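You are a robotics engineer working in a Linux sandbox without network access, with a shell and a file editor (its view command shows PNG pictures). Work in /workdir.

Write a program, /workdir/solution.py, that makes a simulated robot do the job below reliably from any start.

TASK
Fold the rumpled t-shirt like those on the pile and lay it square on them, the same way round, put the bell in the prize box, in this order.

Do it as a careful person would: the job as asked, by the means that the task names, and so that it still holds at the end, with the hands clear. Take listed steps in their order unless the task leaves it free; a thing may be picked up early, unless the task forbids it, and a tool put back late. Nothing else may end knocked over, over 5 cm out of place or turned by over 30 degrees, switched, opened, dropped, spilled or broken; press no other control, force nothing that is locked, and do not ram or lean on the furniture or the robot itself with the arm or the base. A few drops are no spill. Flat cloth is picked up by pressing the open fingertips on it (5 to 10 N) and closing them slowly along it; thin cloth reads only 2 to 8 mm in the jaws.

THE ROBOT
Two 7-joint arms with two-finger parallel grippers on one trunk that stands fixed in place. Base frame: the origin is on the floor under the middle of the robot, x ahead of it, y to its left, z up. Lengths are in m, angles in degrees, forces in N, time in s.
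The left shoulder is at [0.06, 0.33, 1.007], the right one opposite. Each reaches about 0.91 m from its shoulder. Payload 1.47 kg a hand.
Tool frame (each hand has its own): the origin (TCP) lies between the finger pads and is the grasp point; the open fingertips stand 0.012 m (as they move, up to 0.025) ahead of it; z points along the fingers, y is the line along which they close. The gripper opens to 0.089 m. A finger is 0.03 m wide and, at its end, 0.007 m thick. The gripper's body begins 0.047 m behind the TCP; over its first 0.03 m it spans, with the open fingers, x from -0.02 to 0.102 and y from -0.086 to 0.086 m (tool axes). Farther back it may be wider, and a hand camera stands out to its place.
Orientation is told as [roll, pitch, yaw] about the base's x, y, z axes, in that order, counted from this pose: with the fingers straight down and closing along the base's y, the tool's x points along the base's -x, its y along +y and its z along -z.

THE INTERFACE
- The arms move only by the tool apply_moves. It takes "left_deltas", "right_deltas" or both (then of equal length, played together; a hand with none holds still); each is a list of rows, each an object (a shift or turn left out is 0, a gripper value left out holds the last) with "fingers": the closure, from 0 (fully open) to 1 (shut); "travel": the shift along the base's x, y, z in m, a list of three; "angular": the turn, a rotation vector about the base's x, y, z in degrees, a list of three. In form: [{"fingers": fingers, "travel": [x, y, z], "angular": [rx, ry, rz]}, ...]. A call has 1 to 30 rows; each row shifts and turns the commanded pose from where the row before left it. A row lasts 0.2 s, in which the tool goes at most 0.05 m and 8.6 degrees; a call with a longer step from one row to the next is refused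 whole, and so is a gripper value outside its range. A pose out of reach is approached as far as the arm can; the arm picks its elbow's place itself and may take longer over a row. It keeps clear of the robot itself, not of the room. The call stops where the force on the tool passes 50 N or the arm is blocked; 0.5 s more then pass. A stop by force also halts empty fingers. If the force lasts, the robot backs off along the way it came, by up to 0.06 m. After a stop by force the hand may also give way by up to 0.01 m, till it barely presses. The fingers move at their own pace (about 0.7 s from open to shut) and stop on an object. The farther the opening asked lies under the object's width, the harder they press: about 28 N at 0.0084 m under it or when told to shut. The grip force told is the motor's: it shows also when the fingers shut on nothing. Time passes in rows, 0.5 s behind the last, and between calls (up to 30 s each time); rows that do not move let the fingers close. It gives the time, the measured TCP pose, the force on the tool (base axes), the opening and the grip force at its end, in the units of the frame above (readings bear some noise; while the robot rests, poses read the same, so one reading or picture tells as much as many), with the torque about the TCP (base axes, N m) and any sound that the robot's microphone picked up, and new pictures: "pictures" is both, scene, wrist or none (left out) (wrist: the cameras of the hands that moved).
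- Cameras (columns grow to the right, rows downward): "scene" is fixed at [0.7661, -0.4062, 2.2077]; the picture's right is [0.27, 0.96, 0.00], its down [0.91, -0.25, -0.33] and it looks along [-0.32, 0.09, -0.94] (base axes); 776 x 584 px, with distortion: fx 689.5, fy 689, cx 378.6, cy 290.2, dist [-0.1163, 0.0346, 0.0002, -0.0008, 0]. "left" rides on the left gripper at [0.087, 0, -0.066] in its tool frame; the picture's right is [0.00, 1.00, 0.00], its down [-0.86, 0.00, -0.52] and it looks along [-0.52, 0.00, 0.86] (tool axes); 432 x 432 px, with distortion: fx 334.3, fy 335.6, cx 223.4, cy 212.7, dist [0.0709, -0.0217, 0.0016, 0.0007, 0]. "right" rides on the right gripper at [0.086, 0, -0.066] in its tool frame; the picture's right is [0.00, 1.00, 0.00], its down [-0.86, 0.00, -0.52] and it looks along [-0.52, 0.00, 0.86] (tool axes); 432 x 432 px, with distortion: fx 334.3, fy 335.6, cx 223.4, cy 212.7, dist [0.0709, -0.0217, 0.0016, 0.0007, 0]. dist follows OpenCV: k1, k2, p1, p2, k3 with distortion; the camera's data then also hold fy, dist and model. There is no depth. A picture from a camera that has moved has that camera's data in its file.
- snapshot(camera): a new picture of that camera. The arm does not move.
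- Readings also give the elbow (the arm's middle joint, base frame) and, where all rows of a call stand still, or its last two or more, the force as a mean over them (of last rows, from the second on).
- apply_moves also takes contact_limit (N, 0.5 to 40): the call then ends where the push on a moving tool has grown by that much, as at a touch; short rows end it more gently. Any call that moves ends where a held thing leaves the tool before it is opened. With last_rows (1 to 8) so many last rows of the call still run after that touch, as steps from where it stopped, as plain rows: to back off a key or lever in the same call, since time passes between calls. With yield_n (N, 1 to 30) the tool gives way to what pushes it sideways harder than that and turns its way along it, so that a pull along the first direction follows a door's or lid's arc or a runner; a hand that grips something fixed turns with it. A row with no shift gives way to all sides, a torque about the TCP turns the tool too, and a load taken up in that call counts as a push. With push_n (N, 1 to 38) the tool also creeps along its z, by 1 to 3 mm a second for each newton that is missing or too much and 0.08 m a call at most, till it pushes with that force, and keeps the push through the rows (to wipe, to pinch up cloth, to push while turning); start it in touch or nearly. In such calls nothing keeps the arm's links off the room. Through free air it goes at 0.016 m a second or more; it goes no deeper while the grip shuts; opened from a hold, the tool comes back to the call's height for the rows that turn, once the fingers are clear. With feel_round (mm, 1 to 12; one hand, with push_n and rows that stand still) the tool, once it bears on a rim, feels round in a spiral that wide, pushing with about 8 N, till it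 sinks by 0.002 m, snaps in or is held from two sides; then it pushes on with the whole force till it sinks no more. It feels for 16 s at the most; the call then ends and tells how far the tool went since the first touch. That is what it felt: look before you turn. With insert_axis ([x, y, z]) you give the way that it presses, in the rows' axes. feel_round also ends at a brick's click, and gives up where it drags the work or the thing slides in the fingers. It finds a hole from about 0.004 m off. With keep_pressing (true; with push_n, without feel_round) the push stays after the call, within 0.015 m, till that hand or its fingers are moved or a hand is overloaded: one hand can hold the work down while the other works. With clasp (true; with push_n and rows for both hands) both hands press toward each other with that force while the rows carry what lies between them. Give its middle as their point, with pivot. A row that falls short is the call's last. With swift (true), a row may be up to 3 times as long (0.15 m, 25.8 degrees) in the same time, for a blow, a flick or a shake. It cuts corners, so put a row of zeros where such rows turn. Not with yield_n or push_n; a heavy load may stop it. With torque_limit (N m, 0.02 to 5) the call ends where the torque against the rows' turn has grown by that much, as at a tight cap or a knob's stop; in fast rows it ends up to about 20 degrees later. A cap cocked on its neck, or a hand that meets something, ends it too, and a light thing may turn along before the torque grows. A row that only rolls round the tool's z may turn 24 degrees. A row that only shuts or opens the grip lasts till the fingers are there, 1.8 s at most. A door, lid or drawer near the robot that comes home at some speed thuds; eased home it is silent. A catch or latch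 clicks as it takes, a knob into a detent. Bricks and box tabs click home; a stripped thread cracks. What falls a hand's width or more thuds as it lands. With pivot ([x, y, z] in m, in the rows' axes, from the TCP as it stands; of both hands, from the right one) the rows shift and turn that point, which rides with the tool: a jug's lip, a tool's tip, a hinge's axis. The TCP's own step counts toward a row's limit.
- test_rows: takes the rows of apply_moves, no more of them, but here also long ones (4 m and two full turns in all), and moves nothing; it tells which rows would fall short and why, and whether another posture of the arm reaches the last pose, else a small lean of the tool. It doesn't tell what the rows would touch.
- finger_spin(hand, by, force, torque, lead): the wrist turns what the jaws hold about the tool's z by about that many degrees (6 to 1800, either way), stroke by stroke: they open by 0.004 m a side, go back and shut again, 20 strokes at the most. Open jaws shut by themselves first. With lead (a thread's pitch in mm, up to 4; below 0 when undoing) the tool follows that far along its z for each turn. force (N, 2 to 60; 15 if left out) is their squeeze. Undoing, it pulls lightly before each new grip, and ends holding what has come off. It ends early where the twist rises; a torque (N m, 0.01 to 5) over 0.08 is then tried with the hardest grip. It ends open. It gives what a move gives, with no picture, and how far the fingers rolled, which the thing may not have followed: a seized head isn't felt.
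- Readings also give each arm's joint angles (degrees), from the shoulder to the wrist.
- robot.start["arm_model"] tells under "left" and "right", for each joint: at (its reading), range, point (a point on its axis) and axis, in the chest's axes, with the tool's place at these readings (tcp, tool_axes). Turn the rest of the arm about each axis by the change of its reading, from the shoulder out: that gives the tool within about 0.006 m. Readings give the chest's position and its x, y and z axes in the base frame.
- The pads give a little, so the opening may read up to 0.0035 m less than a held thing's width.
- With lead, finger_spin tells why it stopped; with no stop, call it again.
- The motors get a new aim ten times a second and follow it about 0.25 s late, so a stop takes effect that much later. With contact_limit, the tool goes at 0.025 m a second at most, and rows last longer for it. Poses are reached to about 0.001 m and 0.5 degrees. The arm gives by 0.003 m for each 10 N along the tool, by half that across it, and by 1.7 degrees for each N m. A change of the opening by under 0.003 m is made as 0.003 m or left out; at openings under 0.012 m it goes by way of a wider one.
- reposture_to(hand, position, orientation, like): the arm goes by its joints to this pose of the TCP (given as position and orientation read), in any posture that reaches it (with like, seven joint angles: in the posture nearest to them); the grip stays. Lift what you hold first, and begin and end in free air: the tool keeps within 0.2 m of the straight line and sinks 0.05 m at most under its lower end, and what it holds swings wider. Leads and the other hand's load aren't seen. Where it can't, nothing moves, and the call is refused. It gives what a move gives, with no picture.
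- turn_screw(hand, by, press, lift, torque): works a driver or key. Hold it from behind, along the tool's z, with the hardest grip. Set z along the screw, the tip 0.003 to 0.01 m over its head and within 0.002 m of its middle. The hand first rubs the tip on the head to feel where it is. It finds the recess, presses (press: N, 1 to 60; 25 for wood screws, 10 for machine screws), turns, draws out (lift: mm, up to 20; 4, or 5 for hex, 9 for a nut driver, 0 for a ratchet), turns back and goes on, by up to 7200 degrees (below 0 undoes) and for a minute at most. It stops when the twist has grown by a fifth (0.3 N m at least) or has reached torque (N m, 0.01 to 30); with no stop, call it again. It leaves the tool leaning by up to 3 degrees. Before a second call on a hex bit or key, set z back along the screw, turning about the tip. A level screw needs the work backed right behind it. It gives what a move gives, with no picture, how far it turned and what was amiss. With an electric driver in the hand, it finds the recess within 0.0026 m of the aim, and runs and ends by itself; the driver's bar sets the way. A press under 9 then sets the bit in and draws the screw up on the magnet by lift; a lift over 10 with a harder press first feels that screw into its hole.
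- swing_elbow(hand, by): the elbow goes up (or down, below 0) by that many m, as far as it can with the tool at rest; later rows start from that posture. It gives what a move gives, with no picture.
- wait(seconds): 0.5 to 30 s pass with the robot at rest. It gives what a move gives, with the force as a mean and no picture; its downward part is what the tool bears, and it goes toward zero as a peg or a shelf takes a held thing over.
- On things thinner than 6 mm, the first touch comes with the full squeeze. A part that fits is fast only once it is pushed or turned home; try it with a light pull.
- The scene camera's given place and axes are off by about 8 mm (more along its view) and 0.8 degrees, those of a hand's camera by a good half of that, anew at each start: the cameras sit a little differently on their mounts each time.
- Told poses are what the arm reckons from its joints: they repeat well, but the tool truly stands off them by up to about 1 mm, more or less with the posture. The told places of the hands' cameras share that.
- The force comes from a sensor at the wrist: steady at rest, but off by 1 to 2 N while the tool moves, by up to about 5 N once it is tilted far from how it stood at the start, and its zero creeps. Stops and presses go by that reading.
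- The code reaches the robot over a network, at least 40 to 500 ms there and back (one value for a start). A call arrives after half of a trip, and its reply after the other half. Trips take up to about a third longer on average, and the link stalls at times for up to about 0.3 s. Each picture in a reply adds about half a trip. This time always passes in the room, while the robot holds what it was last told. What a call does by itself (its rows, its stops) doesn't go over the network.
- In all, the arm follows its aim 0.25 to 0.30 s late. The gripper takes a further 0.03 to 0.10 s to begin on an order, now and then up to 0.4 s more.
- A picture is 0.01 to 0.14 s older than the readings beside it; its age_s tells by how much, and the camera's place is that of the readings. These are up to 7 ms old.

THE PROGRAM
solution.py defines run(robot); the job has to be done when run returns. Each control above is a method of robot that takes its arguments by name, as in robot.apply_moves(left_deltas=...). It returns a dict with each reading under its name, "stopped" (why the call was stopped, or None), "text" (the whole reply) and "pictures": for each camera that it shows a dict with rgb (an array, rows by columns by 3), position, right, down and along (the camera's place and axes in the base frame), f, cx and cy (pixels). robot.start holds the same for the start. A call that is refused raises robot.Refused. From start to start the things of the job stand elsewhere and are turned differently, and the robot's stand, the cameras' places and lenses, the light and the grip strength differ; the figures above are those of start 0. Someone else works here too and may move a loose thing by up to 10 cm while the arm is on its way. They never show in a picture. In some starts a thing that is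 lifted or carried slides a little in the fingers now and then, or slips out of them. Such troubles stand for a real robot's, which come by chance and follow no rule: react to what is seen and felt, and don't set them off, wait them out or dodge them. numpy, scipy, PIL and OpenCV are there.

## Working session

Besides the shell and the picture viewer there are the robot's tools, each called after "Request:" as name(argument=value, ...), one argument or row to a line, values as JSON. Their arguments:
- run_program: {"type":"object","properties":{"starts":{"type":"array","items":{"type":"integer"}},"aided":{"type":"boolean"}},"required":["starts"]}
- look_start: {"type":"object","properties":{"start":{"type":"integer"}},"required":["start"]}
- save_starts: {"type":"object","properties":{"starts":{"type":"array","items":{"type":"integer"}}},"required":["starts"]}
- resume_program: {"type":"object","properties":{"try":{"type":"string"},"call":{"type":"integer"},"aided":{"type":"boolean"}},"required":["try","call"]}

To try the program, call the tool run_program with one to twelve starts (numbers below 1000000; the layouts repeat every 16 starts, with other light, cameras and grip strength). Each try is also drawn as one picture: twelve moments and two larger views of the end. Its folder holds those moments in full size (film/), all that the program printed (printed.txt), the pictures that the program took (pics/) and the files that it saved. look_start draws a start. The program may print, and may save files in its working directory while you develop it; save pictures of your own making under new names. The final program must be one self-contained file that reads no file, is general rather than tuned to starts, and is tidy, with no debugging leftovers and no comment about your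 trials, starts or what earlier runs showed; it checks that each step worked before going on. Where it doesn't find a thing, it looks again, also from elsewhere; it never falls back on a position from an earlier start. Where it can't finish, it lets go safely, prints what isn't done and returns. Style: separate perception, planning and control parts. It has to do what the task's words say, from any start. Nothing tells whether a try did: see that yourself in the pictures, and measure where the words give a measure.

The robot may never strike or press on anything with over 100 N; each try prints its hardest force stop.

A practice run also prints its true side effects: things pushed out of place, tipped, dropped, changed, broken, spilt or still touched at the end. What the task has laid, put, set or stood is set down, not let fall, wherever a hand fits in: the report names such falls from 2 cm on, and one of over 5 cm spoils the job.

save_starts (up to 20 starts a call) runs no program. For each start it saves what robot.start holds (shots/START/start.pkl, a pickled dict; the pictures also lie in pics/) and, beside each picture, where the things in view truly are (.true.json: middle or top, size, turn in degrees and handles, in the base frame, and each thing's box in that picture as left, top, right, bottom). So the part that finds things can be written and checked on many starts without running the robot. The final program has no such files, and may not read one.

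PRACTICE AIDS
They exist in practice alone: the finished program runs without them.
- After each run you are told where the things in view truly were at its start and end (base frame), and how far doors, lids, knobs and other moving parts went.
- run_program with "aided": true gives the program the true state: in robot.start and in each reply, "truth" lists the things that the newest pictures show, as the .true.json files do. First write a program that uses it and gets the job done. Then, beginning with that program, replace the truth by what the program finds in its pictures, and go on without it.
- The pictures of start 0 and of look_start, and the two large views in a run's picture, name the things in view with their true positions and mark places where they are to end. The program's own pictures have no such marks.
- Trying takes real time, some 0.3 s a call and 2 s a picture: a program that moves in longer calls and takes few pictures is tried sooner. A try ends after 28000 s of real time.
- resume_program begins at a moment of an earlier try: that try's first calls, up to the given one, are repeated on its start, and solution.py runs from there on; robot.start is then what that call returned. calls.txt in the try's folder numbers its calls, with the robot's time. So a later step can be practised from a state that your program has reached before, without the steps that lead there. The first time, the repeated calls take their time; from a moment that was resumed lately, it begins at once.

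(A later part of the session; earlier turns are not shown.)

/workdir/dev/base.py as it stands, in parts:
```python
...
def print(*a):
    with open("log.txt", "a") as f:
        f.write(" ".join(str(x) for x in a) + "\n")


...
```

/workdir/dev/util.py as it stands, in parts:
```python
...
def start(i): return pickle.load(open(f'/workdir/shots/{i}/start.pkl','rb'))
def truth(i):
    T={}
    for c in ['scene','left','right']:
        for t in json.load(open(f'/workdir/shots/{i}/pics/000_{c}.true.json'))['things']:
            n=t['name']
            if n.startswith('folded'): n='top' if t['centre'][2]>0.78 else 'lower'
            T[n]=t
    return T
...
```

```bash
cd /workdir; ls; ls dev runs
```

```text
__pycache__
dev
pics
runs
shots
solution.py
start0
dev:
base.py
e1.py
e2.py
e3.py
e4.py
e5.py
e6.py
e7.py
e8.py
e9.py
last.sh
mk.sh
mont.py
ort.py
prim.py
util.py
vis.py

runs:
002_start1
003_start3
004_start3
004_start5
004_start7
004_start8
005_start3
006_start3
007_start3
008_start3
009_start3
010_start3
011_start3
012_start0
```

```bash
cd /workdir/dev; for f in base.py vis.py prim.py util.py mk.sh last.sh mont.py ort.py; do echo "#### $f"; cat $f; done
```

```text
#### base.py
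import time
import pickle
import cv2
import numpy as np
from scipy import ndimage
from scipy.spatial.transform import Rotation as Rot

def print(*a):
    with open("log.txt", "a") as f:
        f.write(" ".join(str(x) for x in a) + "\n")


DOWN = np.diag([-1.0, 1.0, -1.0])
HANDS = ("left", "right")


def unit(v):
    v = np.asarray(v, float)
    return v / max(np.linalg.norm(v), 1e-9)


SHOULDER = {"left": np.array([0.06, 0.33, 1.007]), "right": np.array([0.06, -0.33, 1.007])}
SIDE = {"left": 1, "right": -1}


def wrap(a):
    return (a + 180) % 360 - 180


def bearing(v):
    return float(np.degrees(np.arctan2(v[1], v[0])))


def heading(a):
    return np.array([np.cos(np.radians(a)), np.sin(np.radians(a))])


def tip_ahead(w):
    return 0.012 + np.sqrt(0.055 ** 2 - (0.035465 - (0.0887 - w) / 2) ** 2) - 0.042039


def stretch_of(h, p, R):
    f = np.asarray(p) - 0.247 * R[:, 2]
    d = SHOULDER[h] - f
    return np.linalg.norm(d - 0.076 * unit(d - (d @ R[:, 2]) * R[:, 2]))


def tool_rot(cam=0.0, lean=0.0, toward=None):
    """Fingers down, camera toward the bearing cam, leant so that they point toward the bearing `toward`."""
    toward = cam if toward is None else toward
    yaw = cam + 180
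    a = np.radians(toward)
    axis = np.array([np.sin(a), -np.cos(a), 0.0])
    return Rot.from_rotvec(axis * np.radians(lean)).as_matrix() @ Rot.from_euler("z", yaw, degrees=True).as_matrix() @ DOWN


class Arms:
    def __init__(self, robot):
        self.robot = robot
        self.state = robot.start
        self.n = 0

    def pos(self, h):
        return np.array(self.state[h + "_position"], float)

    def rot(self, h):
        return Rot.from_euler("xyz", self.state[h + "_orientation"], degrees=True).as_matrix() @ DOWN

    def width(self, h):
        return self.state[h + "_width"]

    def call(self, name, **kw):
        t = time.time()
        r = getattr(self.robot, name)(**kw)
        if "left_position" in r:
            self.state = r
        self.n += 1
        s = self.state
        print(f"[{self.n}] {name} t={s['time_s']:.1f} rt={time.time()-t:.1f}", *[f"| {h[0]} {np.round(s[h+'_position'],3).tolist()} w={s[h+'_width']*1000:.1f} F={np.round(s[h+'_force'],1).tolist()} q={np.round(s[h+'_joint angles']).astype(int).tolist()}" for h in HANDS], r.get("stopped") or "")
        for l in r["text"].split("\n"):
            if l and not l.startswith(("time_s", "left_", "right_", "chest", "stopped", "left joints", "right joints", "pictures", "taken")):
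                print("      >>", l[:300])
        return r

    def rows(self, h, way, step, turn=8.0):
        p, R = self.pos(h), self.rot(h)
        out = []
        for q, Q, *_ in way:
            q = p if q is None else np.asarray(q, float)
            Q = R if Q is None else Q
            rv = Rot.from_matrix(Q @ R.T).as_rotvec(degrees=True)
            out.append((q - p, rv))
            p, R = q, Q
        return out

    def move(self, step=0.045, turn=8.0, hold=0, **kw):
        """left/right: list of (position, rotation[, closure])."""
        ways = {h: kw.pop(h) for h in HANDS if h in kw}
        legs = {h: self.rows(h, w, step) for h, w in ways.items()}
        rows = {h: [] for h in ways}
        for i in range(len(next(iter(ways.values())))):
            n = max(1, *[int(np.ceil(max(np.linalg.norm(legs[h][i][0]) / step, np.linalg.norm(legs[h][i][1]) / turn) - 1e-6)) for h in ways])
            for h in ways:
                for k in range(n):
                    r = {"travel": (legs[h][i][0] / n).tolist(), "angular": (legs[h][i][1] / n).tolist()}
                    if len(ways[h][i]) > 2:
                        r["fingers"] = float(ways[h][i][2])
                    rows[h].append(r)
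        for h in ways:
            rows[h] += [{"travel": [0, 0, 0]}] * hold
        return self.play(rows, **kw)

    def play(self, rows, **kw):
        n = len(next(iter(rows.values())))
        for i in range(0, n, 30):
            r = self.call("apply_moves", **{h + "_deltas": v[i:i + 30] for h, v in rows.items()}, **kw)
            if r["stopped"]:
                break
        return r

    def fingers(self, hands, values, **kw):
        return self.play({h: [{"fingers": float(v)} for v in values] for h in hands}, **kw)

    def snap(self, cam="scene"):
        r = self.call("snapshot", camera=cam)
        self.truth = {t["name"]: t for t in r.get("truth", [])} if r.get("truth") else {}
        if "yellow t-shirt" in self.truth:
            t = self.truth["yellow t-shirt"]
            print("   TRUTH", {k: v for k, v in t.items() if k not in ("name", "box", "corners", "centre")})
        return r["pictures"][cam]
#### vis.py

TABLE_Z = 0.74
RES = 0.002
X0, X1, Y0, Y1 = 0.1, 1.2, -1.0, 1.0


def intrinsics(pic):
    return np.array([[pic["f"], 0, pic["cx"]], [0, pic.get("fy", pic["f"]), pic["cy"]], [0, 0, 1.0]])


def cam_axes(pic):
    return np.array([pic["right"], pic["down"], pic["along"]], float)


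def project(pic, pts):
    c = (np.asarray(pts, float) - pic["position"]) @ cam_axes(pic).T
    z = np.maximum(c[..., 2], 1e-3)
    x, y = c[..., 0] / z, c[..., 1] / z
    k1, k2, p1, p2, k3 = pic.get("dist", np.zeros(5))
    r2 = np.minimum(x * x + y * y, 2.0)
    g = 1 + r2 * (k1 + r2 * (k2 + r2 * k3))
    u = x * g + 2 * p1 * x * y + p2 * (r2 + 2 * x * x)
    v = y * g + p1 * (r2 + 2 * y * y) + 2 * p2 * x * y
    out = np.stack([u * pic["f"] + pic["cx"], v * pic.get("fy", pic["f"]) + pic["cy"]], -1)
    out[(c[..., 2] < 0.01) | (r2 >= 2.0)] = -1e4
    return out


def rays(pic, px):
    n = cv2.undistortPoints(np.asarray(px, float).reshape(-1, 1, 2), intrinsics(pic), np.asarray(pic.get("dist", np.zeros(5)), float)).reshape(-1, 2)
    return np.c_[n, np.ones(len(n))] @ cam_axes(pic)


def on_plane(pic, px, z):
    d = rays(pic, px)
    return pic["position"] + d * ((z - pic["position"][2]) / d[:, 2:])


def top_view(pic, z=TABLE_Z + 0.004, box=(X0, X1, Y0, Y1), res=RES):
    """Rows run along +x, columns along +y."""
    xs, ys = np.arange(box[0], box[1], res), np.arange(box[2], box[3], res)
    g = np.stack(np.meshgrid(xs, ys, [z], indexing="ij"), -1)[:, :, 0]
    uv = project(pic, g).astype(np.float32)
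    return cv2.remap(pic["rgb"], uv[..., 0], uv[..., 1], cv2.INTER_LINEAR)


def yellow(rgb):
    r, g, b = np.moveaxis(cv2.GaussianBlur(rgb, (0, 0), 0.8).astype(np.float32), -1, 0)
    return (r > 35) & (b < 0.36 * r) & (g > 0.52 * r) & (g < 0.95 * r)
#### prim.py

def lean_for(h, p, cam, toward=None, least=0, limit=0.615):
    best = None
    for lean in range(least, 91, 3):
        s = stretch_of(h, p, tool_rot(cam, lean, toward))
        if s < limit:
            return lean
        if best is None or s < best[0]:
            best = (s, lean)
    return best[1]


def pose(h, p, cam, least=0):
    b = bearing(np.asarray(p) - SHOULDER[h])
    return np.asarray(p, float), tool_rot(cam, lean_for(h, p, cam, b, least), b)


def euler(R):
    return Rot.from_matrix(R @ DOWN.T).as_euler("xyz", degrees=True).tolist()


def park_pose(h):
    s = SIDE[h]
    return SHOULDER[h] + [*(0.38 * heading(60 * s)), 0.1], tool_rot(60 * s)


def home(A):
    for h in HANDS:
        p, R = park_pose(h)
        b = bearing(A.pos(h) - SHOULDER[h])
        q = A.pos(h); q[2] = 1.1
        j7 = A.state[h + "_joint angles"][6] * -SIDE[h]
        turn = wrap(b - 180)
        if turn * j7 < 0: turn += 360 * np.sign(j7)
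        A.move(**{h: [(q, tool_rot(180 + turn / 2)), (q, tool_rot(b))]})
        try:
            A.call("reposture_to", hand=h, position=p.tolist(), orientation=euler(R), like=[-60, -20, 0, 110, 0, 90, 0])
        except A.robot.Refused as e:
            print("refused", e)
            A.move(**{h: [(p, R)]})


def park(A, hands=HANDS):
    A.move(**{h: [([*A.pos(h)[:2], max(A.pos(h)[2], 0.92)], None), park_pose(h)] for h in hands}, step=0.1, turn=20, swift=True)


def pinch(A, targets, w0=0.045, push=6, n=5, shift=(0, 0), leans={}, top=TABLE_Z, gap=0.012):
    """targets: hand -> (xy, cam)"""
    ways, downs = {}, {}
    c0 = 1 - w0 / 0.0887
    for h, (xy, cam) in targets.items():
        p = np.array([xy[0], xy[1], 0.765])
        sgn = 0 if abs(wrap(cam - bearing(p - SHOULDER[h]))) < 90 else 180
        lean = min(lean_for(h, p, cam, cam + sgn, leans.get(h, 0), limit=0.63), 45)
        R = tool_rot(cam, lean, cam + sgn)
        p = np.array([xy[0], xy[1], top + 0.015 * np.sin(np.radians(lean))]) - R[:, 2] * tip_ahead(w0)
        ways[h] = [(p + [0, 0, 0.1] - 0.03 * R[:, 2], R, c0), (p - R[:, 2] * 0.04, R), (p - R[:, 2] * gap, R)]
        print("pinch", h, np.round(xy, 3), cam, lean)
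    A.move(**ways)
    A.play({h: [{"travel": [0, 0, 0]}] * 4 + [{"travel": [shift[0] / n, shift[1] / n, 0], "angular": [0, 0, 0.1 * (-1) ** k], "fingers": float(c)} for k, c in enumerate(np.linspace(c0, 1, n + 1)[1:])] + [{"travel": [0, 0, 0]}] for h in targets}, push_n=push)


def shirt_mask(pic, ymin):
    o = top_view(pic)
    m = yellow(o)
    m[:, :int((ymin - Y0) / RES)] = 0
    lab, n = ndimage.label(m)
    return ndimage.binary_fill_holes(lab == 1 + np.argmax(np.bincount(lab.ravel())[1:]))


def cells(m):
    return np.argwhere(m) * RES + [X0, Y0]


def view(A, x, y, z=1.3, h="left"):
    A.move(**{h: [([x - 0.03, y, z], tool_rot(0, 31), 0)]}, step=0.1, turn=20, swift=True)
    return A.snap(h)


def crease(A, pts, out, height, drag=0.0, grow=0.01, w0=0.035):
    out = np.asarray(out, float)
    along = unit(np.array(pts["left"]) - pts["right"])
    R = {h: tool_rot(bearing(-along * SIDE[h])) for h in HANDS}
    pinch(A, {h: (pts[h], bearing(-along * SIDE[h])) for h in HANDS}, w0=w0, shift=-out * w0 / 2)
    z = 0.765
    P = {h: np.array(pts[h]) + along * SIDE[h] * grow / 2 - out * w0 / 2 for h in HANDS}
    A.move(**{h: [([*(P[h] - out * height * 0.9), z + height], R[h]), ([*(P[h] + out * (drag - 0.035)), z + 0.03], R[h]), ([*(P[h] + out * drag), z + 0.008], R[h])] for h in HANDS}, step=0.03)
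    A.fingers(HANDS, [0.7])
    A.move(**{h: [([*(P[h] + out * (drag + 0.04)), z + 0.025], R[h])] for h in HANDS}, step=0.02)
    park(A)


def rect_of(pic, ymin, z=0.745):
    m = shirt_mask(pic, ymin)
    c = cells(m)
    print("rect", c.min(0).round(3), c.max(0).round(3), np.percentile(c, [3, 97], axis=0).round(3).tolist(), "area", round(m.sum() * RES * RES, 4))
    return c


def rolled(h, p, R0, axis, want=0.0, limit=0.625):
    best = None
    for a in sorted(range(-90, 91, 3), key=lambda a: abs(a - want)):
        R = Rot.from_rotvec(np.array([axis[0], axis[1], 0]) * np.radians(a)).as_matrix() @ R0
        q = np.asarray(p) - R[:, 2] * 0.024
        s = stretch_of(h, q, R)
        if best is None or s < best[0]:
            best = (s, q, R, a)
        if s < limit:
            break
    print("rolled", h, best[3], round(best[0], 3))
    return best[1], best[2]
#### util.py
import json,cv2,numpy as np,glob,pickle
from mont import mont
def load(f):
    d=json.load(open(f[:-4]+'.json')); d={k:(np.array(v) if isinstance(v,list) else v) for k,v in d.items()}
    d['rgb']=cv2.imread(f)[...,::-1].copy(); return d
def show(ims,cols,h=400,f='/tmp/m.png'):
    cv2.imwrite(f,mont([np.ascontiguousarray(i[...,::-1]) for i in ims],cols,h))
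def start(i): return pickle.load(open(f'/workdir/shots/{i}/start.pkl','rb'))
def truth(i):
    T={}
    for c in ['scene','left','right']:
        for t in json.load(open(f'/workdir/shots/{i}/pics/000_{c}.true.json'))['things']:
            n=t['name']
            if n.startswith('folded'): n='top' if t['centre'][2]>0.78 else 'lower'
            T[n]=t
    return T
def grid(o,box,res,step=0.05):
    o=o.copy()
    for x in np.arange(np.ceil(box[0]/step)*step,box[1],step):
        r=int(round((x-box[0])/res)); o[min(r,o.shape[0]-1),::4]=255; cv2.putText(o,f'{x:.2f}',(0,r-2),0,.35,(255,255,255),1)
    for y in np.arange(np.ceil(box[2]/step)*step,box[3],step):
        c=int(round((y-box[2])/res)); o[::4,min(c,o.shape[1]-1)]=255; cv2.putText(o,f'{y:.2f}',(c+1,10),0,.35,(255,255,255),1)
    return o
#### mk.sh
#!/bin/bash
cd /workdir/dev; cat "$@" > ../solution.py; python3 -m py_compile ../solution.py; date
#### last.sh
#!/bin/bash
# last.sh cols h [pattern]
cd /workdir; D=$(ls -d runs/*/ | tail -1); echo $D; date
sed -E 's/ q=\[[^]]*\]//g' $D/log.txt | cut -c1-${W:-200} | tail -${N:-30}
python3 dev/mont.py $1 $2 $(ls $D/pics/*${3}.png | grep -v /000_ | tail -${P:-12})
#### mont.py
import sys,cv2,numpy as np,glob
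def mont(ims,cols,h=400):
    ims=[cv2.resize(i,(int(i.shape[1]*h/i.shape[0]),h),interpolation=cv2.INTER_AREA) for i in ims]
    rows=[np.hstack(ims[k:k+cols]) for k in range(0,len(ims),cols)]
    W=max(r.shape[1] for r in rows)
    return np.vstack([np.pad(r,((0,0),(0,W-r.shape[1]),(0,0))) for r in rows])
if __name__=='__main__':
    cols=int(sys.argv[1]);h=int(sys.argv[2])
    ims=[]
    for f in sys.argv[3:]:
        im=cv2.imread(f); im=cv2.resize(im,(int(im.shape[1]*h/im.shape[0]),h),interpolation=cv2.INTER_AREA)
        p=f.split('/'); lab=([x for x in p if 'start' in x] or [''])[0].replace('start','s')+' '+p[-1][:-4]
        cv2.putText(im,lab,(3,12),0,0.4,(255,255,255),1); ims.append(im)
    cv2.imwrite('/tmp/m.png',mont(ims,cols,h))
#### ort.py
# ort.py x y half [z] : appends rectified last picture to /tmp/m.png
import sys,os; os.chdir('/workdir/dev')
exec(open('base.py').read()+open('vis.py').read())
from util import *
x,y,hf=map(float,sys.argv[1:4]); z=float(sys.argv[4]) if len(sys.argv)>4 else 0.745
f=sorted(glob.glob(sorted(glob.glob('../runs/*/'))[-1]+'pics/*.png'))[-1]
box=(x-hf,x+hf,y-hf,y+hf); m=cv2.imread('/tmp/m.png')[...,::-1]; res=2*hf/m.shape[0]
show([m,grid(top_view(load(f),z=z,box=box,res=res),box,res)],2,m.shape[0])
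```

```bash
cd /workdir/dev; for f in e2.py e3.py e4.py e5.py e6.py e7.py e8.py e9.py; do echo "#### $f"; cat $f; done
```

```text
#### e2.py

def run(robot):
    A = Arms(robot)
    home(A)
    pic = A.snap()
    t = A.truth["yellow t-shirt"]
    py = A.truth["prize box"]["centre"][1] + 0.04
    yc = float(np.clip(0, py + 0.44, py + 0.6))
    mode = {-0.421: 0, -0.58: 3, -0.582: 1, -0.434: 3}.get(A.truth["prize box"]["centre"][1], 0)
    c = np.array(t["own_corners"][2])[:2]; c += unit(np.array(t["centre"])[:2]-c)*0.005
    pinch(A, {"left": (c, bearing(c - SHOULDER["left"][:2]))}, w0=0.06)
    A.move(left=[pose("left", [c[0] - 0.05, c[1], 0.95], 0), pose("left", [0.55, yc - 0.1, 1.34], 0, 40)], right=[(None, None), ([0.3, yc - 0.35, 1.0], tool_rot(45, 85))])
    A.snap("right")
    A.move(left=[pose("left", [0.55, yc - 0.16, 1.28], 0, 30), pose("left", [0.55, yc + 0.12, 1.0], 0), pose("left", [0.55, yc + 0.3, 0.82], 0)], right=[([0.4, -0.3, 1.1], tool_rot(0, 30)), (None, None), ([0.47, yc - 0.1, 1.15], tool_rot(0, 31))])
    A.snap("right")
    t = A.truth["yellow t-shirt"]
    c = np.array(t["own_corners"][mode])[:2]; c += unit(np.array(t["centre"])[:2]-c)*0.015
    pinch(A, {"right": (c, 60)})
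    d = {0: 0.46, 3: 0.40, 1: 0.28}[mode]
    A.move(**{h: [pose(h, [*A.pos(h)[:2], 0.9], 0 if h == "left" else 60), pose(h, [0.4, yc + SIDE[h] * d / 2, 1.22], -60 * SIDE[h], 30)] for h in HANDS})
    A.play({h: [{"travel": [0, 0.005 * SIDE[h], 0]}] * 14 for h in HANDS}, contact_limit=3)
    A.snap("scene"); A.snap("right")
    ys = {h: A.pos(h)[1] - 0.003 * SIDE[h] for h in HANDS}
    A.move(**{h: [pose(h, [0.34, ys[h], 1.17], -60 * SIDE[h], 30), pose(h, [0.6, ys[h], 0.92], -60 * SIDE[h], 30), pose(h, [0.8, ys[h], 0.785], -60 * SIDE[h], 30)] for h in HANDS})
    A.fingers(HANDS, [0.5])
    park(A)
    A.snap()
    A.move(left=[([0.52, yc, 1.33], tool_rot(0, 31))], step=0.1, turn=20, swift=True)
    A.snap("left")
#### e3.py

def view(A, x, y, z=1.3, h="left"):
    A.move(**{h: [([x - 0.03, y, z], tool_rot(0, 31), 0)]}, step=0.1, turn=20, swift=True)
    return A.snap(h)


def run(robot):
    A = Arms(robot)
    A.snap()
    t = A.truth["yellow t-shirt"]
    yc = 0.04
    C = np.array(t["own_corners"])[:, :2]; m = np.array(t["centre"])[:2]
    G = [c + unit(m - c) * 0.02 for c in C]
    park(A, ["left"])
    p, R = park_pose("right")
    A.call("reposture_to", hand="right", position=p.tolist(), orientation=euler(R), like=[-60, -20, 0, 110, 0, 90, 0])
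    pinch(A, {"right": (G[0], 20), "left": (G[3], -70)})
    d = 0.34
    A.move(**{h: [pose(h, [*A.pos(h)[:2], 0.9], -70 if h == "left" else 20, 15), pose(h, [0.8, yc + SIDE[h] * d / 2, 1.25 + 0.02 * SIDE[h]], -40 * SIDE[h], 30)] for h in HANDS})
    A.play({h: [{"travel": [0, 0.005 * SIDE[h], 0]}] * 14 for h in HANDS}, contact_limit=2)
    A.snap("scene")
    ys = {h: A.pos(h)[1] - 0.004 * SIDE[h] for h in HANDS}
    A.move(**{h: [pose(h, [0.72, ys[h], 1.2 + 0.02 * SIDE[h]], -40 * SIDE[h], 30), pose(h, [0.5, ys[h], 0.98 + 0.01 * SIDE[h]], -40 * SIDE[h], 20), pose(h, [0.29 - 0.02 * SIDE[h], ys[h], 0.785], -40 * SIDE[h], 0)] for h in HANDS}, step=0.035)
    A.fingers(HANDS, [0.5])
    park(A)
    A.snap()
    view(A, 0.53, yc)
#### e4.py

def run(robot):
    A = Arms(robot)
    park(A, ["left"])
    crease(A, {"left": (0.577, 0.243), "right": (0.54, -0.122)}, {"left": -110, "right": 80}, (1, 0), 0.19, {"left": (0.66, 0.27), "right": (0.66, -0.13)})
    view(A, 0.5, 0.07, 1.22)
#### e5.py

def run(robot):
    A = Arms(robot)
    park(A, ["left"])
    crease(A, {"left": (0.477, 0.278), "right": (0.475, -0.152)}, (-1, 0), 0.14)
    c = rect_of(view(A, 0.55, 0.07, 1.22), -0.25)
    park(A, ["left"])
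    y = c[:, 1].max() - 0.24
    s = c[abs(c[:, 1] - y) < 0.01, 0]
    x0, x1 = s.min() + 0.02, s.max() - 0.02
    pinch(A, {"left": ((x0, y), 0), "right": ((x1, y), 0)}, w0=0.035, leans={"left": 30})
    P = {h: A.pos(h) for h in HANDS}
    A.move(**{h: [(P[h] + [0, 0.19, 0.23], None)] for h in HANDS}, step=0.035)
    A.snap("scene"); A.snap("right")
    A.move(**{h: [(P[h] + [0, -0.02, 0.035], None), (P[h] + [0, -0.06, 0.008], None)] for h in HANDS}, step=0.03)
    A.fingers(HANDS, [0.7])
    A.move(**{h: [(P[h] + [0, -0.1, 0.03], None), (P[h] + [0, -0.1, 0.12], None)] for h in HANDS}, step=0.02)
    park(A)
    rect_of(view(A, 0.55, 0.1, 1.15), -0.25)
#### e6.py

def run(robot):
    A = Arms(robot)
    pinch(A, {"right": ((0.576, 0.073), 0)}, w0=0.05, push=8)
    P = A.pos("right")
    A.move(right=[pose("right", P + [0, 0, 0.3], 0, 10), pose("right", [0.576, -0.05, 1.08], 0)], left=[([0.45, 0.45, 1.05], tool_rot(0, 20)), ([0.5, 0.25, 1.0], tool_rot(-70, 75))], step=0.035)
    A.snap("left"); A.snap("scene")
    A.move(right=[pose("right", [0.66, -0.405, 1.08], -90)], left=[([0.45, -0.1, 1.05], tool_rot(-60, 70))], step=0.04, hold=3)
    A.snap("left")
    A.move(right=[pose("right", [0.66, -0.405, 1.04], -90), pose("right", [0.47, -0.405, 0.85], -90), pose("right", [0.44, -0.405, 0.833], -90)], step=0.025)
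    A.snap("left")
    A.fingers(["right"], [0.7])
    A.move(right=[pose("right", [0.40, -0.405, 0.855], -90)], step=0.02)
    view(A, 0.54, -0.405, 1.15, "right")
#### e7.py

def run(robot):
    A = Arms(robot)
    home(A)
    def rep():
        r = A.call("snapshot", camera="scene")
        for t in r["truth"]:
            if "folded" in t["name"] or "t-shirt board" in t["name"]: print(t)
    rep()
    R = tool_rot(-90, 25, 90)
    A.move(right=[([0.548, -0.56, 0.9], R, 0), ([0.548, -0.56, 0.765], R)])
    A.snap("right")
    A.move(right=[([0.548, -0.5, 0.765], R)], step=0.005, contact_limit=15)
    rep()
    A.move(right=[([0.548, -0.3, 0.765], R)], step=0.005, contact_limit=10)
    A.snap("right")
    rep()
#### e8.py

def run(robot):
    A = Arms(robot)
    y = 0.07
    pinch(A, {"left": ((0.51, y), 0), "right": ((0.654, y), 0)}, w0=0.05, leans={"left": 30}, push=8)
    T = {h: A.pos(h) + A.rot(h)[:, 2] * 0.024 for h in HANDS}
    R0 = {h: A.rot(h) for h in HANDS}
    mid = (T["left"] + T["right"]) / 2
    def bar(c, turn, roll, grow=0.006):
        Z = Rot.from_euler("z", turn, degrees=True).as_matrix()
        ax = Z @ unit(T["right"] - T["left"])
        return {h: rolled(h, np.array(c) + Z @ (T[h] - mid) - ax * SIDE[h] * grow / 2, Z @ R0[h], ax, roll) for h in HANDS}
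    def go(keys, **kw):
        A.move(**{h: [k[h] for k in keys] for h in HANDS}, **kw)
    go([bar([0.575, 0.06, 0.85], 0, 0), bar([0.56, 0.04, 1.01], 0, 10)], step=0.03)
    A.snap("left")
    go([bar([0.6, 0.02, 1.01], -45, 30), bar([0.68, 0.0, 1.01], -90, 40)], step=0.03, turn=6, hold=2)
    A.snap("left"); A.snap("scene")
    go([bar([0.66, 0.0, 0.975], -90, 40), bar([0.46, 0.0, 0.79], -90, 30), bar([0.42, 0.0, 0.765], -90, 20)], step=0.025)
    A.fingers(HANDS, [0.7])
    go([bar([0.39, 0.0, 0.79], -90, 20)], step=0.02)
    park(A)
    rect_of(view(A, 0.52, 0.0, 1.1), -0.25)
#### e9.py

def run(robot):
    A = Arms(robot)
    home(A)
    for l, r in [([[0.3,-0.3,0],[0.1,-0.3,-0.2]], [[0.3,0.3,0],[0,0,0]]), ([[0.3,-0.3,0],[0.5,-0.3,-0.2],[-0.5,0,0]], [[0.3,0.3,0],[0,0,0],[0,0,0]]), ([[0.3,-0.3,0],[0,-0.35,0]], [[0.3,0.3,0],[0,0.35,0]]), ([[0,-0.6,0]],[[0,0,0]])]:
        t=time.time()
        res = robot.test_rows(left_deltas=[{"travel": x} for x in l], right_deltas=[{"travel": x} for x in r])
        print(round(time.time()-t,2), {k: v for k, v in res.items() if k != "truth"})
```

View /workdir/start0/pics/000_scene.png

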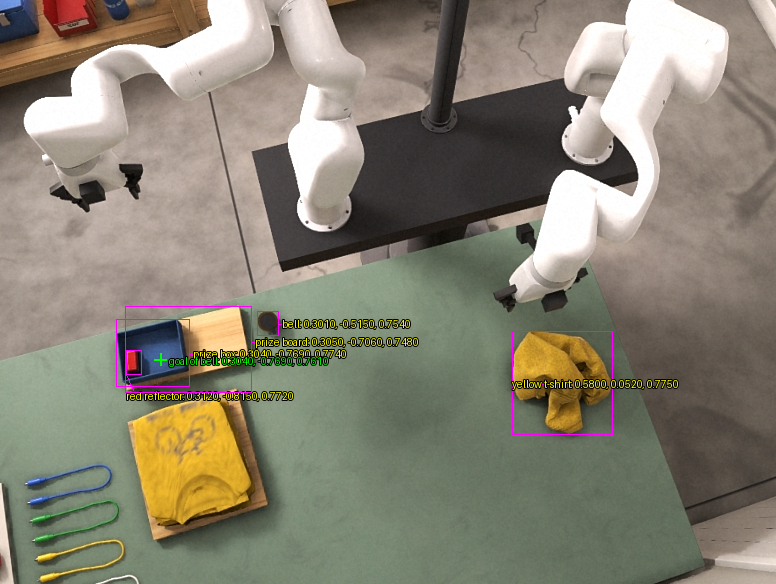

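```bash
cd /workdir; python3 dev/mont.py 3 430 runs/004_start3/pics/016_right.png runs/004_start3/pics/031_left.png runs/006_start3/pics/052_left.png runs/007_start3/pics/072_left.png runs/008_start3/pics/084_left.png $(ls runs/011_start3/pics/*.png | tail -1); ls runs/011_start3/pics runs/004_start3/pics
```

```text
runs/004_start3/pics:
000_left.json
000_left.png
000_right.json
000_right.png
000_scene.json
000_scene.png
007_scene.json
007_scene.png
013_right.json
013_right.png
016_right.json
016_right.png
023_scene.json
023_scene.png
024_right.json
024_right.png
029_scene.json
029_scene.png
031_left.json
031_left.png

runs/011_start3/pics:
094_left.json
094_left.png
097_left.json
097_left.png
098_scene.json
098_scene.png
105_left.json
105_left.png
```

View /tmp/m.png

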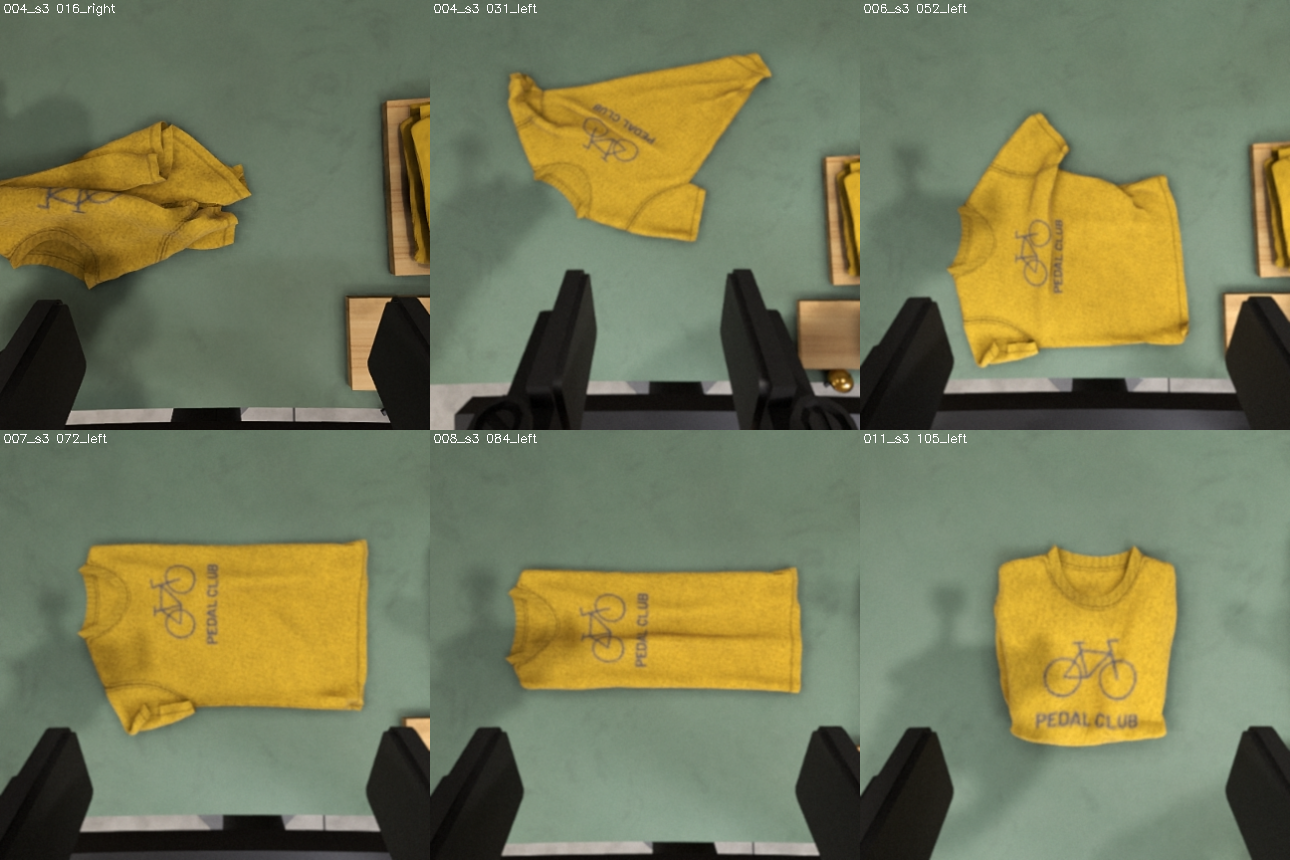

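```bash
cd /workdir/dev; cat > /tmp/t.py <<'E'
import sys; sys.path.insert(0,'/workdir/dev')
from util import *
for i in range(16):
    T=truth(i)
    s=start(i)
    f=lambda n:(np.round(T[n]['centre'],3).tolist(), T[n].get('turn', T[n].get('yaw'))) if n in T else None
    print(i,'top',f('top'),'board',f('t-shirt board'),'heap',f('yellow t-shirt'),'bell',f('bell'),'box',f('prize box'), np.round(s['pictures']['scene']['position'],2))
print(T.keys()); 
for k,v in T.items(): print(v)
print(s.keys())
print(s['arm_model'])
E
python3 /tmp/t.py
```

```text
0 top None board None heap ([0.58, 0.052, 0.775], None) bell ([0.301, -0.515, 0.754], 15.0) box ([0.304, -0.769, 0.774], -92.0) [ 0.77 -0.41  2.21]
1 top None board None heap ([0.767, 0.396, 0.775], None) bell ([0.39, -0.21, 0.773], 10.0) box ([0.374, -0.394, 0.774], -88.0) [ 0.64 -0.06  1.92]
2 top ([0.602, -0.659, 0.788], -88.0) board ([0.607, -0.656, 0.748], -89.0) heap ([0.654, 0.046, 0.775], None) bell ([0.298, -0.479, 0.759], 146.0) box ([0.368, -0.7, 0.774], -87.0) [ 0.32 -0.53  2.23]
3 top ([0.542, -0.405, 0.788], -86.0) board ([0.548, -0.402, 0.748], -87.0) heap ([0.567, 0.306, 0.775], None) bell ([0.231, -0.294, 0.756], 121.0) box ([0.323, -0.421, 0.774], -89.0) [ 0.21 -0.01  1.92]
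4 top ([0.548, -0.114, 0.788], -83.0) board ([0.554, -0.111, 0.748], -84.0) heap ([0.6, 0.616, 0.775], None) bell ([0.282, 0.034, 0.773], -123.0) box ([0.316, -0.122, 0.774], -93.0) [0.13 0.47 1.88]
5 top ([0.54, -0.492, 0.788], -85.0) board ([0.545, -0.489, 0.748], -86.0) heap ([0.674, 0.185, 0.775], None) bell ([0.275, -0.418, 0.773], -135.0) box ([0.317, -0.58, 0.774], -86.0) [0.4  0.09 1.88]
6 top ([0.549, -0.643, 0.788], -87.0) board None heap ([0.673, 0.084, 0.775], None) bell ([0.298, -0.492, 0.773], -127.0) box ([0.33, -0.621, 0.774], -91.0) [ 0.45 -0.57  2.19]
7 top ([0.65, -0.422, 0.788], -89.0) board ([0.656, -0.419, 0.748], -91.0) heap ([0.786, 0.292, 0.775], None) bell ([0.457, -0.254, 0.773], 55.0) box ([0.414, -0.434, 0.774], -94.0) [ 0.75 -0.19  1.85]
8 top ([0.595, -0.553, 0.788], -89.0) board ([0.6, -0.55, 0.748], -90.0) heap ([0.674, 0.108, 0.775], None) bell ([0.317, -0.41, 0.773], -111.0) box ([0.364, -0.582, 0.774], -88.0) [0.17 0.22 2.16]
9 top ([0.55, -0.317, 0.788], -84.0) board ([0.555, -0.314, 0.748], -85.0) heap ([0.672, 0.492, 0.775], None) bell ([0.273, -0.196, 0.773], 142.0) box ([0.321, -0.364, 0.774], -89.0) [0.1  0.28 1.9 ]
10 top ([0.641, -0.309, 0.788], -86.0) board None heap ([0.659, 0.442, 0.775], None) bell ([0.383, -0.195, 0.773], 33.0) box ([0.418, -0.337, 0.774], -93.0) [ 0.54 -0.01  1.93]
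11 top ([0.542, -0.368, 0.788], -85.0) board ([0.547, -0.365, 0.748], -86.0) heap ([0.694, 0.368, 0.775], None) bell ([0.312, -0.196, 0.773], -118.0) box ([0.316, -0.374, 0.774], -92.0) [0.02 0.36 2.15]
12 top ([0.596, -0.251, 0.788], -89.0) board ([0.601, -0.248, 0.748], -90.0) heap ([0.642, 0.441, 0.775], None) bell ([0.404, -0.119, 0.773], -33.0) box ([0.361, -0.301, 0.774], -95.0) [0.35 0.34 1.89]
13 top ([0.641, -0.412, 0.788], -85.0) board None heap ([0.661, 0.381, 0.775], None) bell ([0.332, -0.312, 0.764], -58.0) box ([0.425, -0.456, 0.774], -87.0) [ 0.92 -0.15  2.18]
14 top ([0.646, -0.326, 0.788], -85.0) board ([0.651, -0.323, 0.748], -87.0) heap ([0.775, 0.467, 0.775], None) bell ([0.327, -0.229, 0.759], -107.0) box ([0.43, -0.377, 0.774], -85.0) [0.17 0.23 1.92]
15 top ([0.599, -0.248, 0.788], -88.0) board ([0.604, -0.245, 0.748], -89.0) heap ([0.676, 0.445, 0.775], None) bell ([0.389, -0.053, 0.754], 176.0) box ([0.366, -0.305, 0.774], -94.0) [ 0.5  -0.07  1.91]
dict_keys(['yellow t-shirt', 'bell', 'club box', 'prize board', 'prize box', 'top', 'lower', 'red reflector', 't-shirt board'])
{'name': 'yellow t-shirt', 'centre': [0.676, 0.445, 0.775], 'corners': [[0.596, 0.384, 0.8], [0.684, 0.348, 0.771], [0.797, 0.469, 0.743], [0.693, 0.562, 0.743]], 'top_z': 0.842, 'own_corners': [[0.618, 0.414, 0.741], [0.664, 0.466, 0.741], [0.784, 0.446, 0.741], [0.704, 0.409, 0.741]], 'lies_open': 0.17, 'neck': [0.694, 0.424, 0.816]}
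{'name': 'bell', 'centre': [0.389, -0.053, 0.754], 'size': [0.054, 0.044, 0.032], 'yaw': 176.0, 'tilt': 160, 'foot_top_z': [0.73, 0.779], 'box': [190, 62, 231, 117]}
{'name': 'club box', 'top': [0.366, -0.305, 0.761], 'size': [0.129, 0.104], 'yaw': -94.0}
{'name': 'prize board', 'centre': [0.37, -0.242, 0.748], 'size': [0.27, 0.13, 0.017], 'yaw': -94.0, 'tilt': 0, 'foot_top_z': [0.74, 0.757], 'box': [-4, -4, 165, 140]}
{'name': 'prize box', 'centre': [0.366, -0.305, 0.774], 'size': [0.135, 0.11, 0.035], 'yaw': -94.0, 'tilt': 0, 'foot_top_z': [0.757, 0.792], 'box': [-3, 9, 46, 135]}
{'name': 'folded yellow t-shirt', 'centre': [0.599, -0.248, 0.788], 'size': [0.215, 0.244, 0.021], 'yaw': -88.0, 'tilt': 0, 'foot_top_z': [0.778, 0.798], 'box': [-2, 179, 157, 322]}
{'name': 'folded yellow t-shirt', 'centre': [0.607, -0.243, 0.767], 'size': [0.215, 0.244, 0.021], 'yaw': -91.0, 'tilt': 0, 'foot_top_z': [0.755, 0.779], 'box': [-2, 176, 161, 313]}
{'name': 'red reflector', 'centre': [0.373, -0.35, 0.772], 'size': [0.05, 0.026, 0.023], 'yaw': -8.0, 'tilt': 0, 'foot_top_z': [0.761, 0.784]}
{'name': 't-shirt board', 'centre': [0.604, -0.245, 0.748], 'size': [0.24, 0.25, 0.017], 'yaw': -89.0, 'tilt': 0, 'foot_top_z': [0.74, 0.757], 'box': [-2, 162, 174, 313]}
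dict_keys(['stopped', 'text', 'time_s', 'left_position', 'left_orientation', 'left_force', 'left_moment', 'left_width', 'left_gripper_force', 'left_joint angles', 'left_elbow', 'right_position', 'right_orientation', 'right_force', 'right_moment', 'right_width', 'right_gripper_force', 'right_joint angles', 'right_elbow', 'chest position', 'chest axes', 'pictures', 'arm_model'])
{'left': {'at': [-61.74, -16.67, 46.46, 119.7, 12.62, 72.34, 159.63], 'range': [[-175.0, 175.0], [-116.0, 118.0], [-175.0, 175.0], [-3.0, 181.0], [-175.0, 175.0], [-95.0, 178.0], [-175.0, 175.0]], 'point': [[0.06, 0.33, 0.0], [0.06, 0.33, 0.0], [0.0202, 0.256, 0.2807], [0.0701, 0.2685, 0.2911], [0.4035, 0.3743, 0.2593], [0.4035, 0.3743, 0.2593], [0.4747, 0.4008, 0.1623]], 'axis': [[0.0, 0.0, -1.0], [-0.8808, 0.4734, 0.0], [0.1358, 0.2526, -0.958], [-0.278, 0.9378, 0.2079], [-0.8933, -0.332, 0.3031], [-0.3485, 0.9373, -0.0004], [-0.0004, 0.0002, 1.0]], 'slides': [False, False, False, False, False, False, False], 'tcp': [0.4748, 0.4008, 0.0125], 'tool_axes': [[-1.0, -0.0004, -0.0004], [-0.0004, 1.0, -0.0002], [0.0004, -0.0002, -1.0]]}, 'right': {'at': [37.68, -7.49, 3.44, 106.05, 0.46, 81.62, -139.11], 'range': [[-175.0, 175.0], [-116.0, 118.0], [-175.0, 175.0], [-3.0, 181.0], [-175.0, 175.0], [-95.0, 178.0], [-175.0, 175.0]], 'point': [[0.06, -0.33, 0.0], [0.06, -0.33, 0.0], [0.0298, -0.3533, 0.2905], [0.069, -0.3191, 0.2973], [0.3327, -0.0887, 0.3229], [0.3327, -0.0887, 0.3229], [0.3898, -0.039, 0.2257]], 'axis': [[0.0, 0.0, 1.0], [-0.6113, 0.7914, 0.0], [-0.1032, -0.0797, 0.9915], [-0.6574, 0.7535, -0.0078], [0.7459, 0.6492, -0.149], [-0.6565, 0.7544, 0.0002], [-0.0026, -0.002, -1.0]], 'slides': [False, False, False, False, False, False, False], 'tcp': [0.3894, -0.0393, 0.0759], 'tool_axes': [[-1.0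, -0.0024, 0.0026], [-0.0024, 1.0, -0.002], [-0.0026, -0.002, -1.0]]}}
```

```bash
cd /workdir; python3 dev/mont.py 4 330 $(for i in $(seq 0 15); do echo shots/$i/pics/000_scene.png; done)
```

```text
(no output)
```

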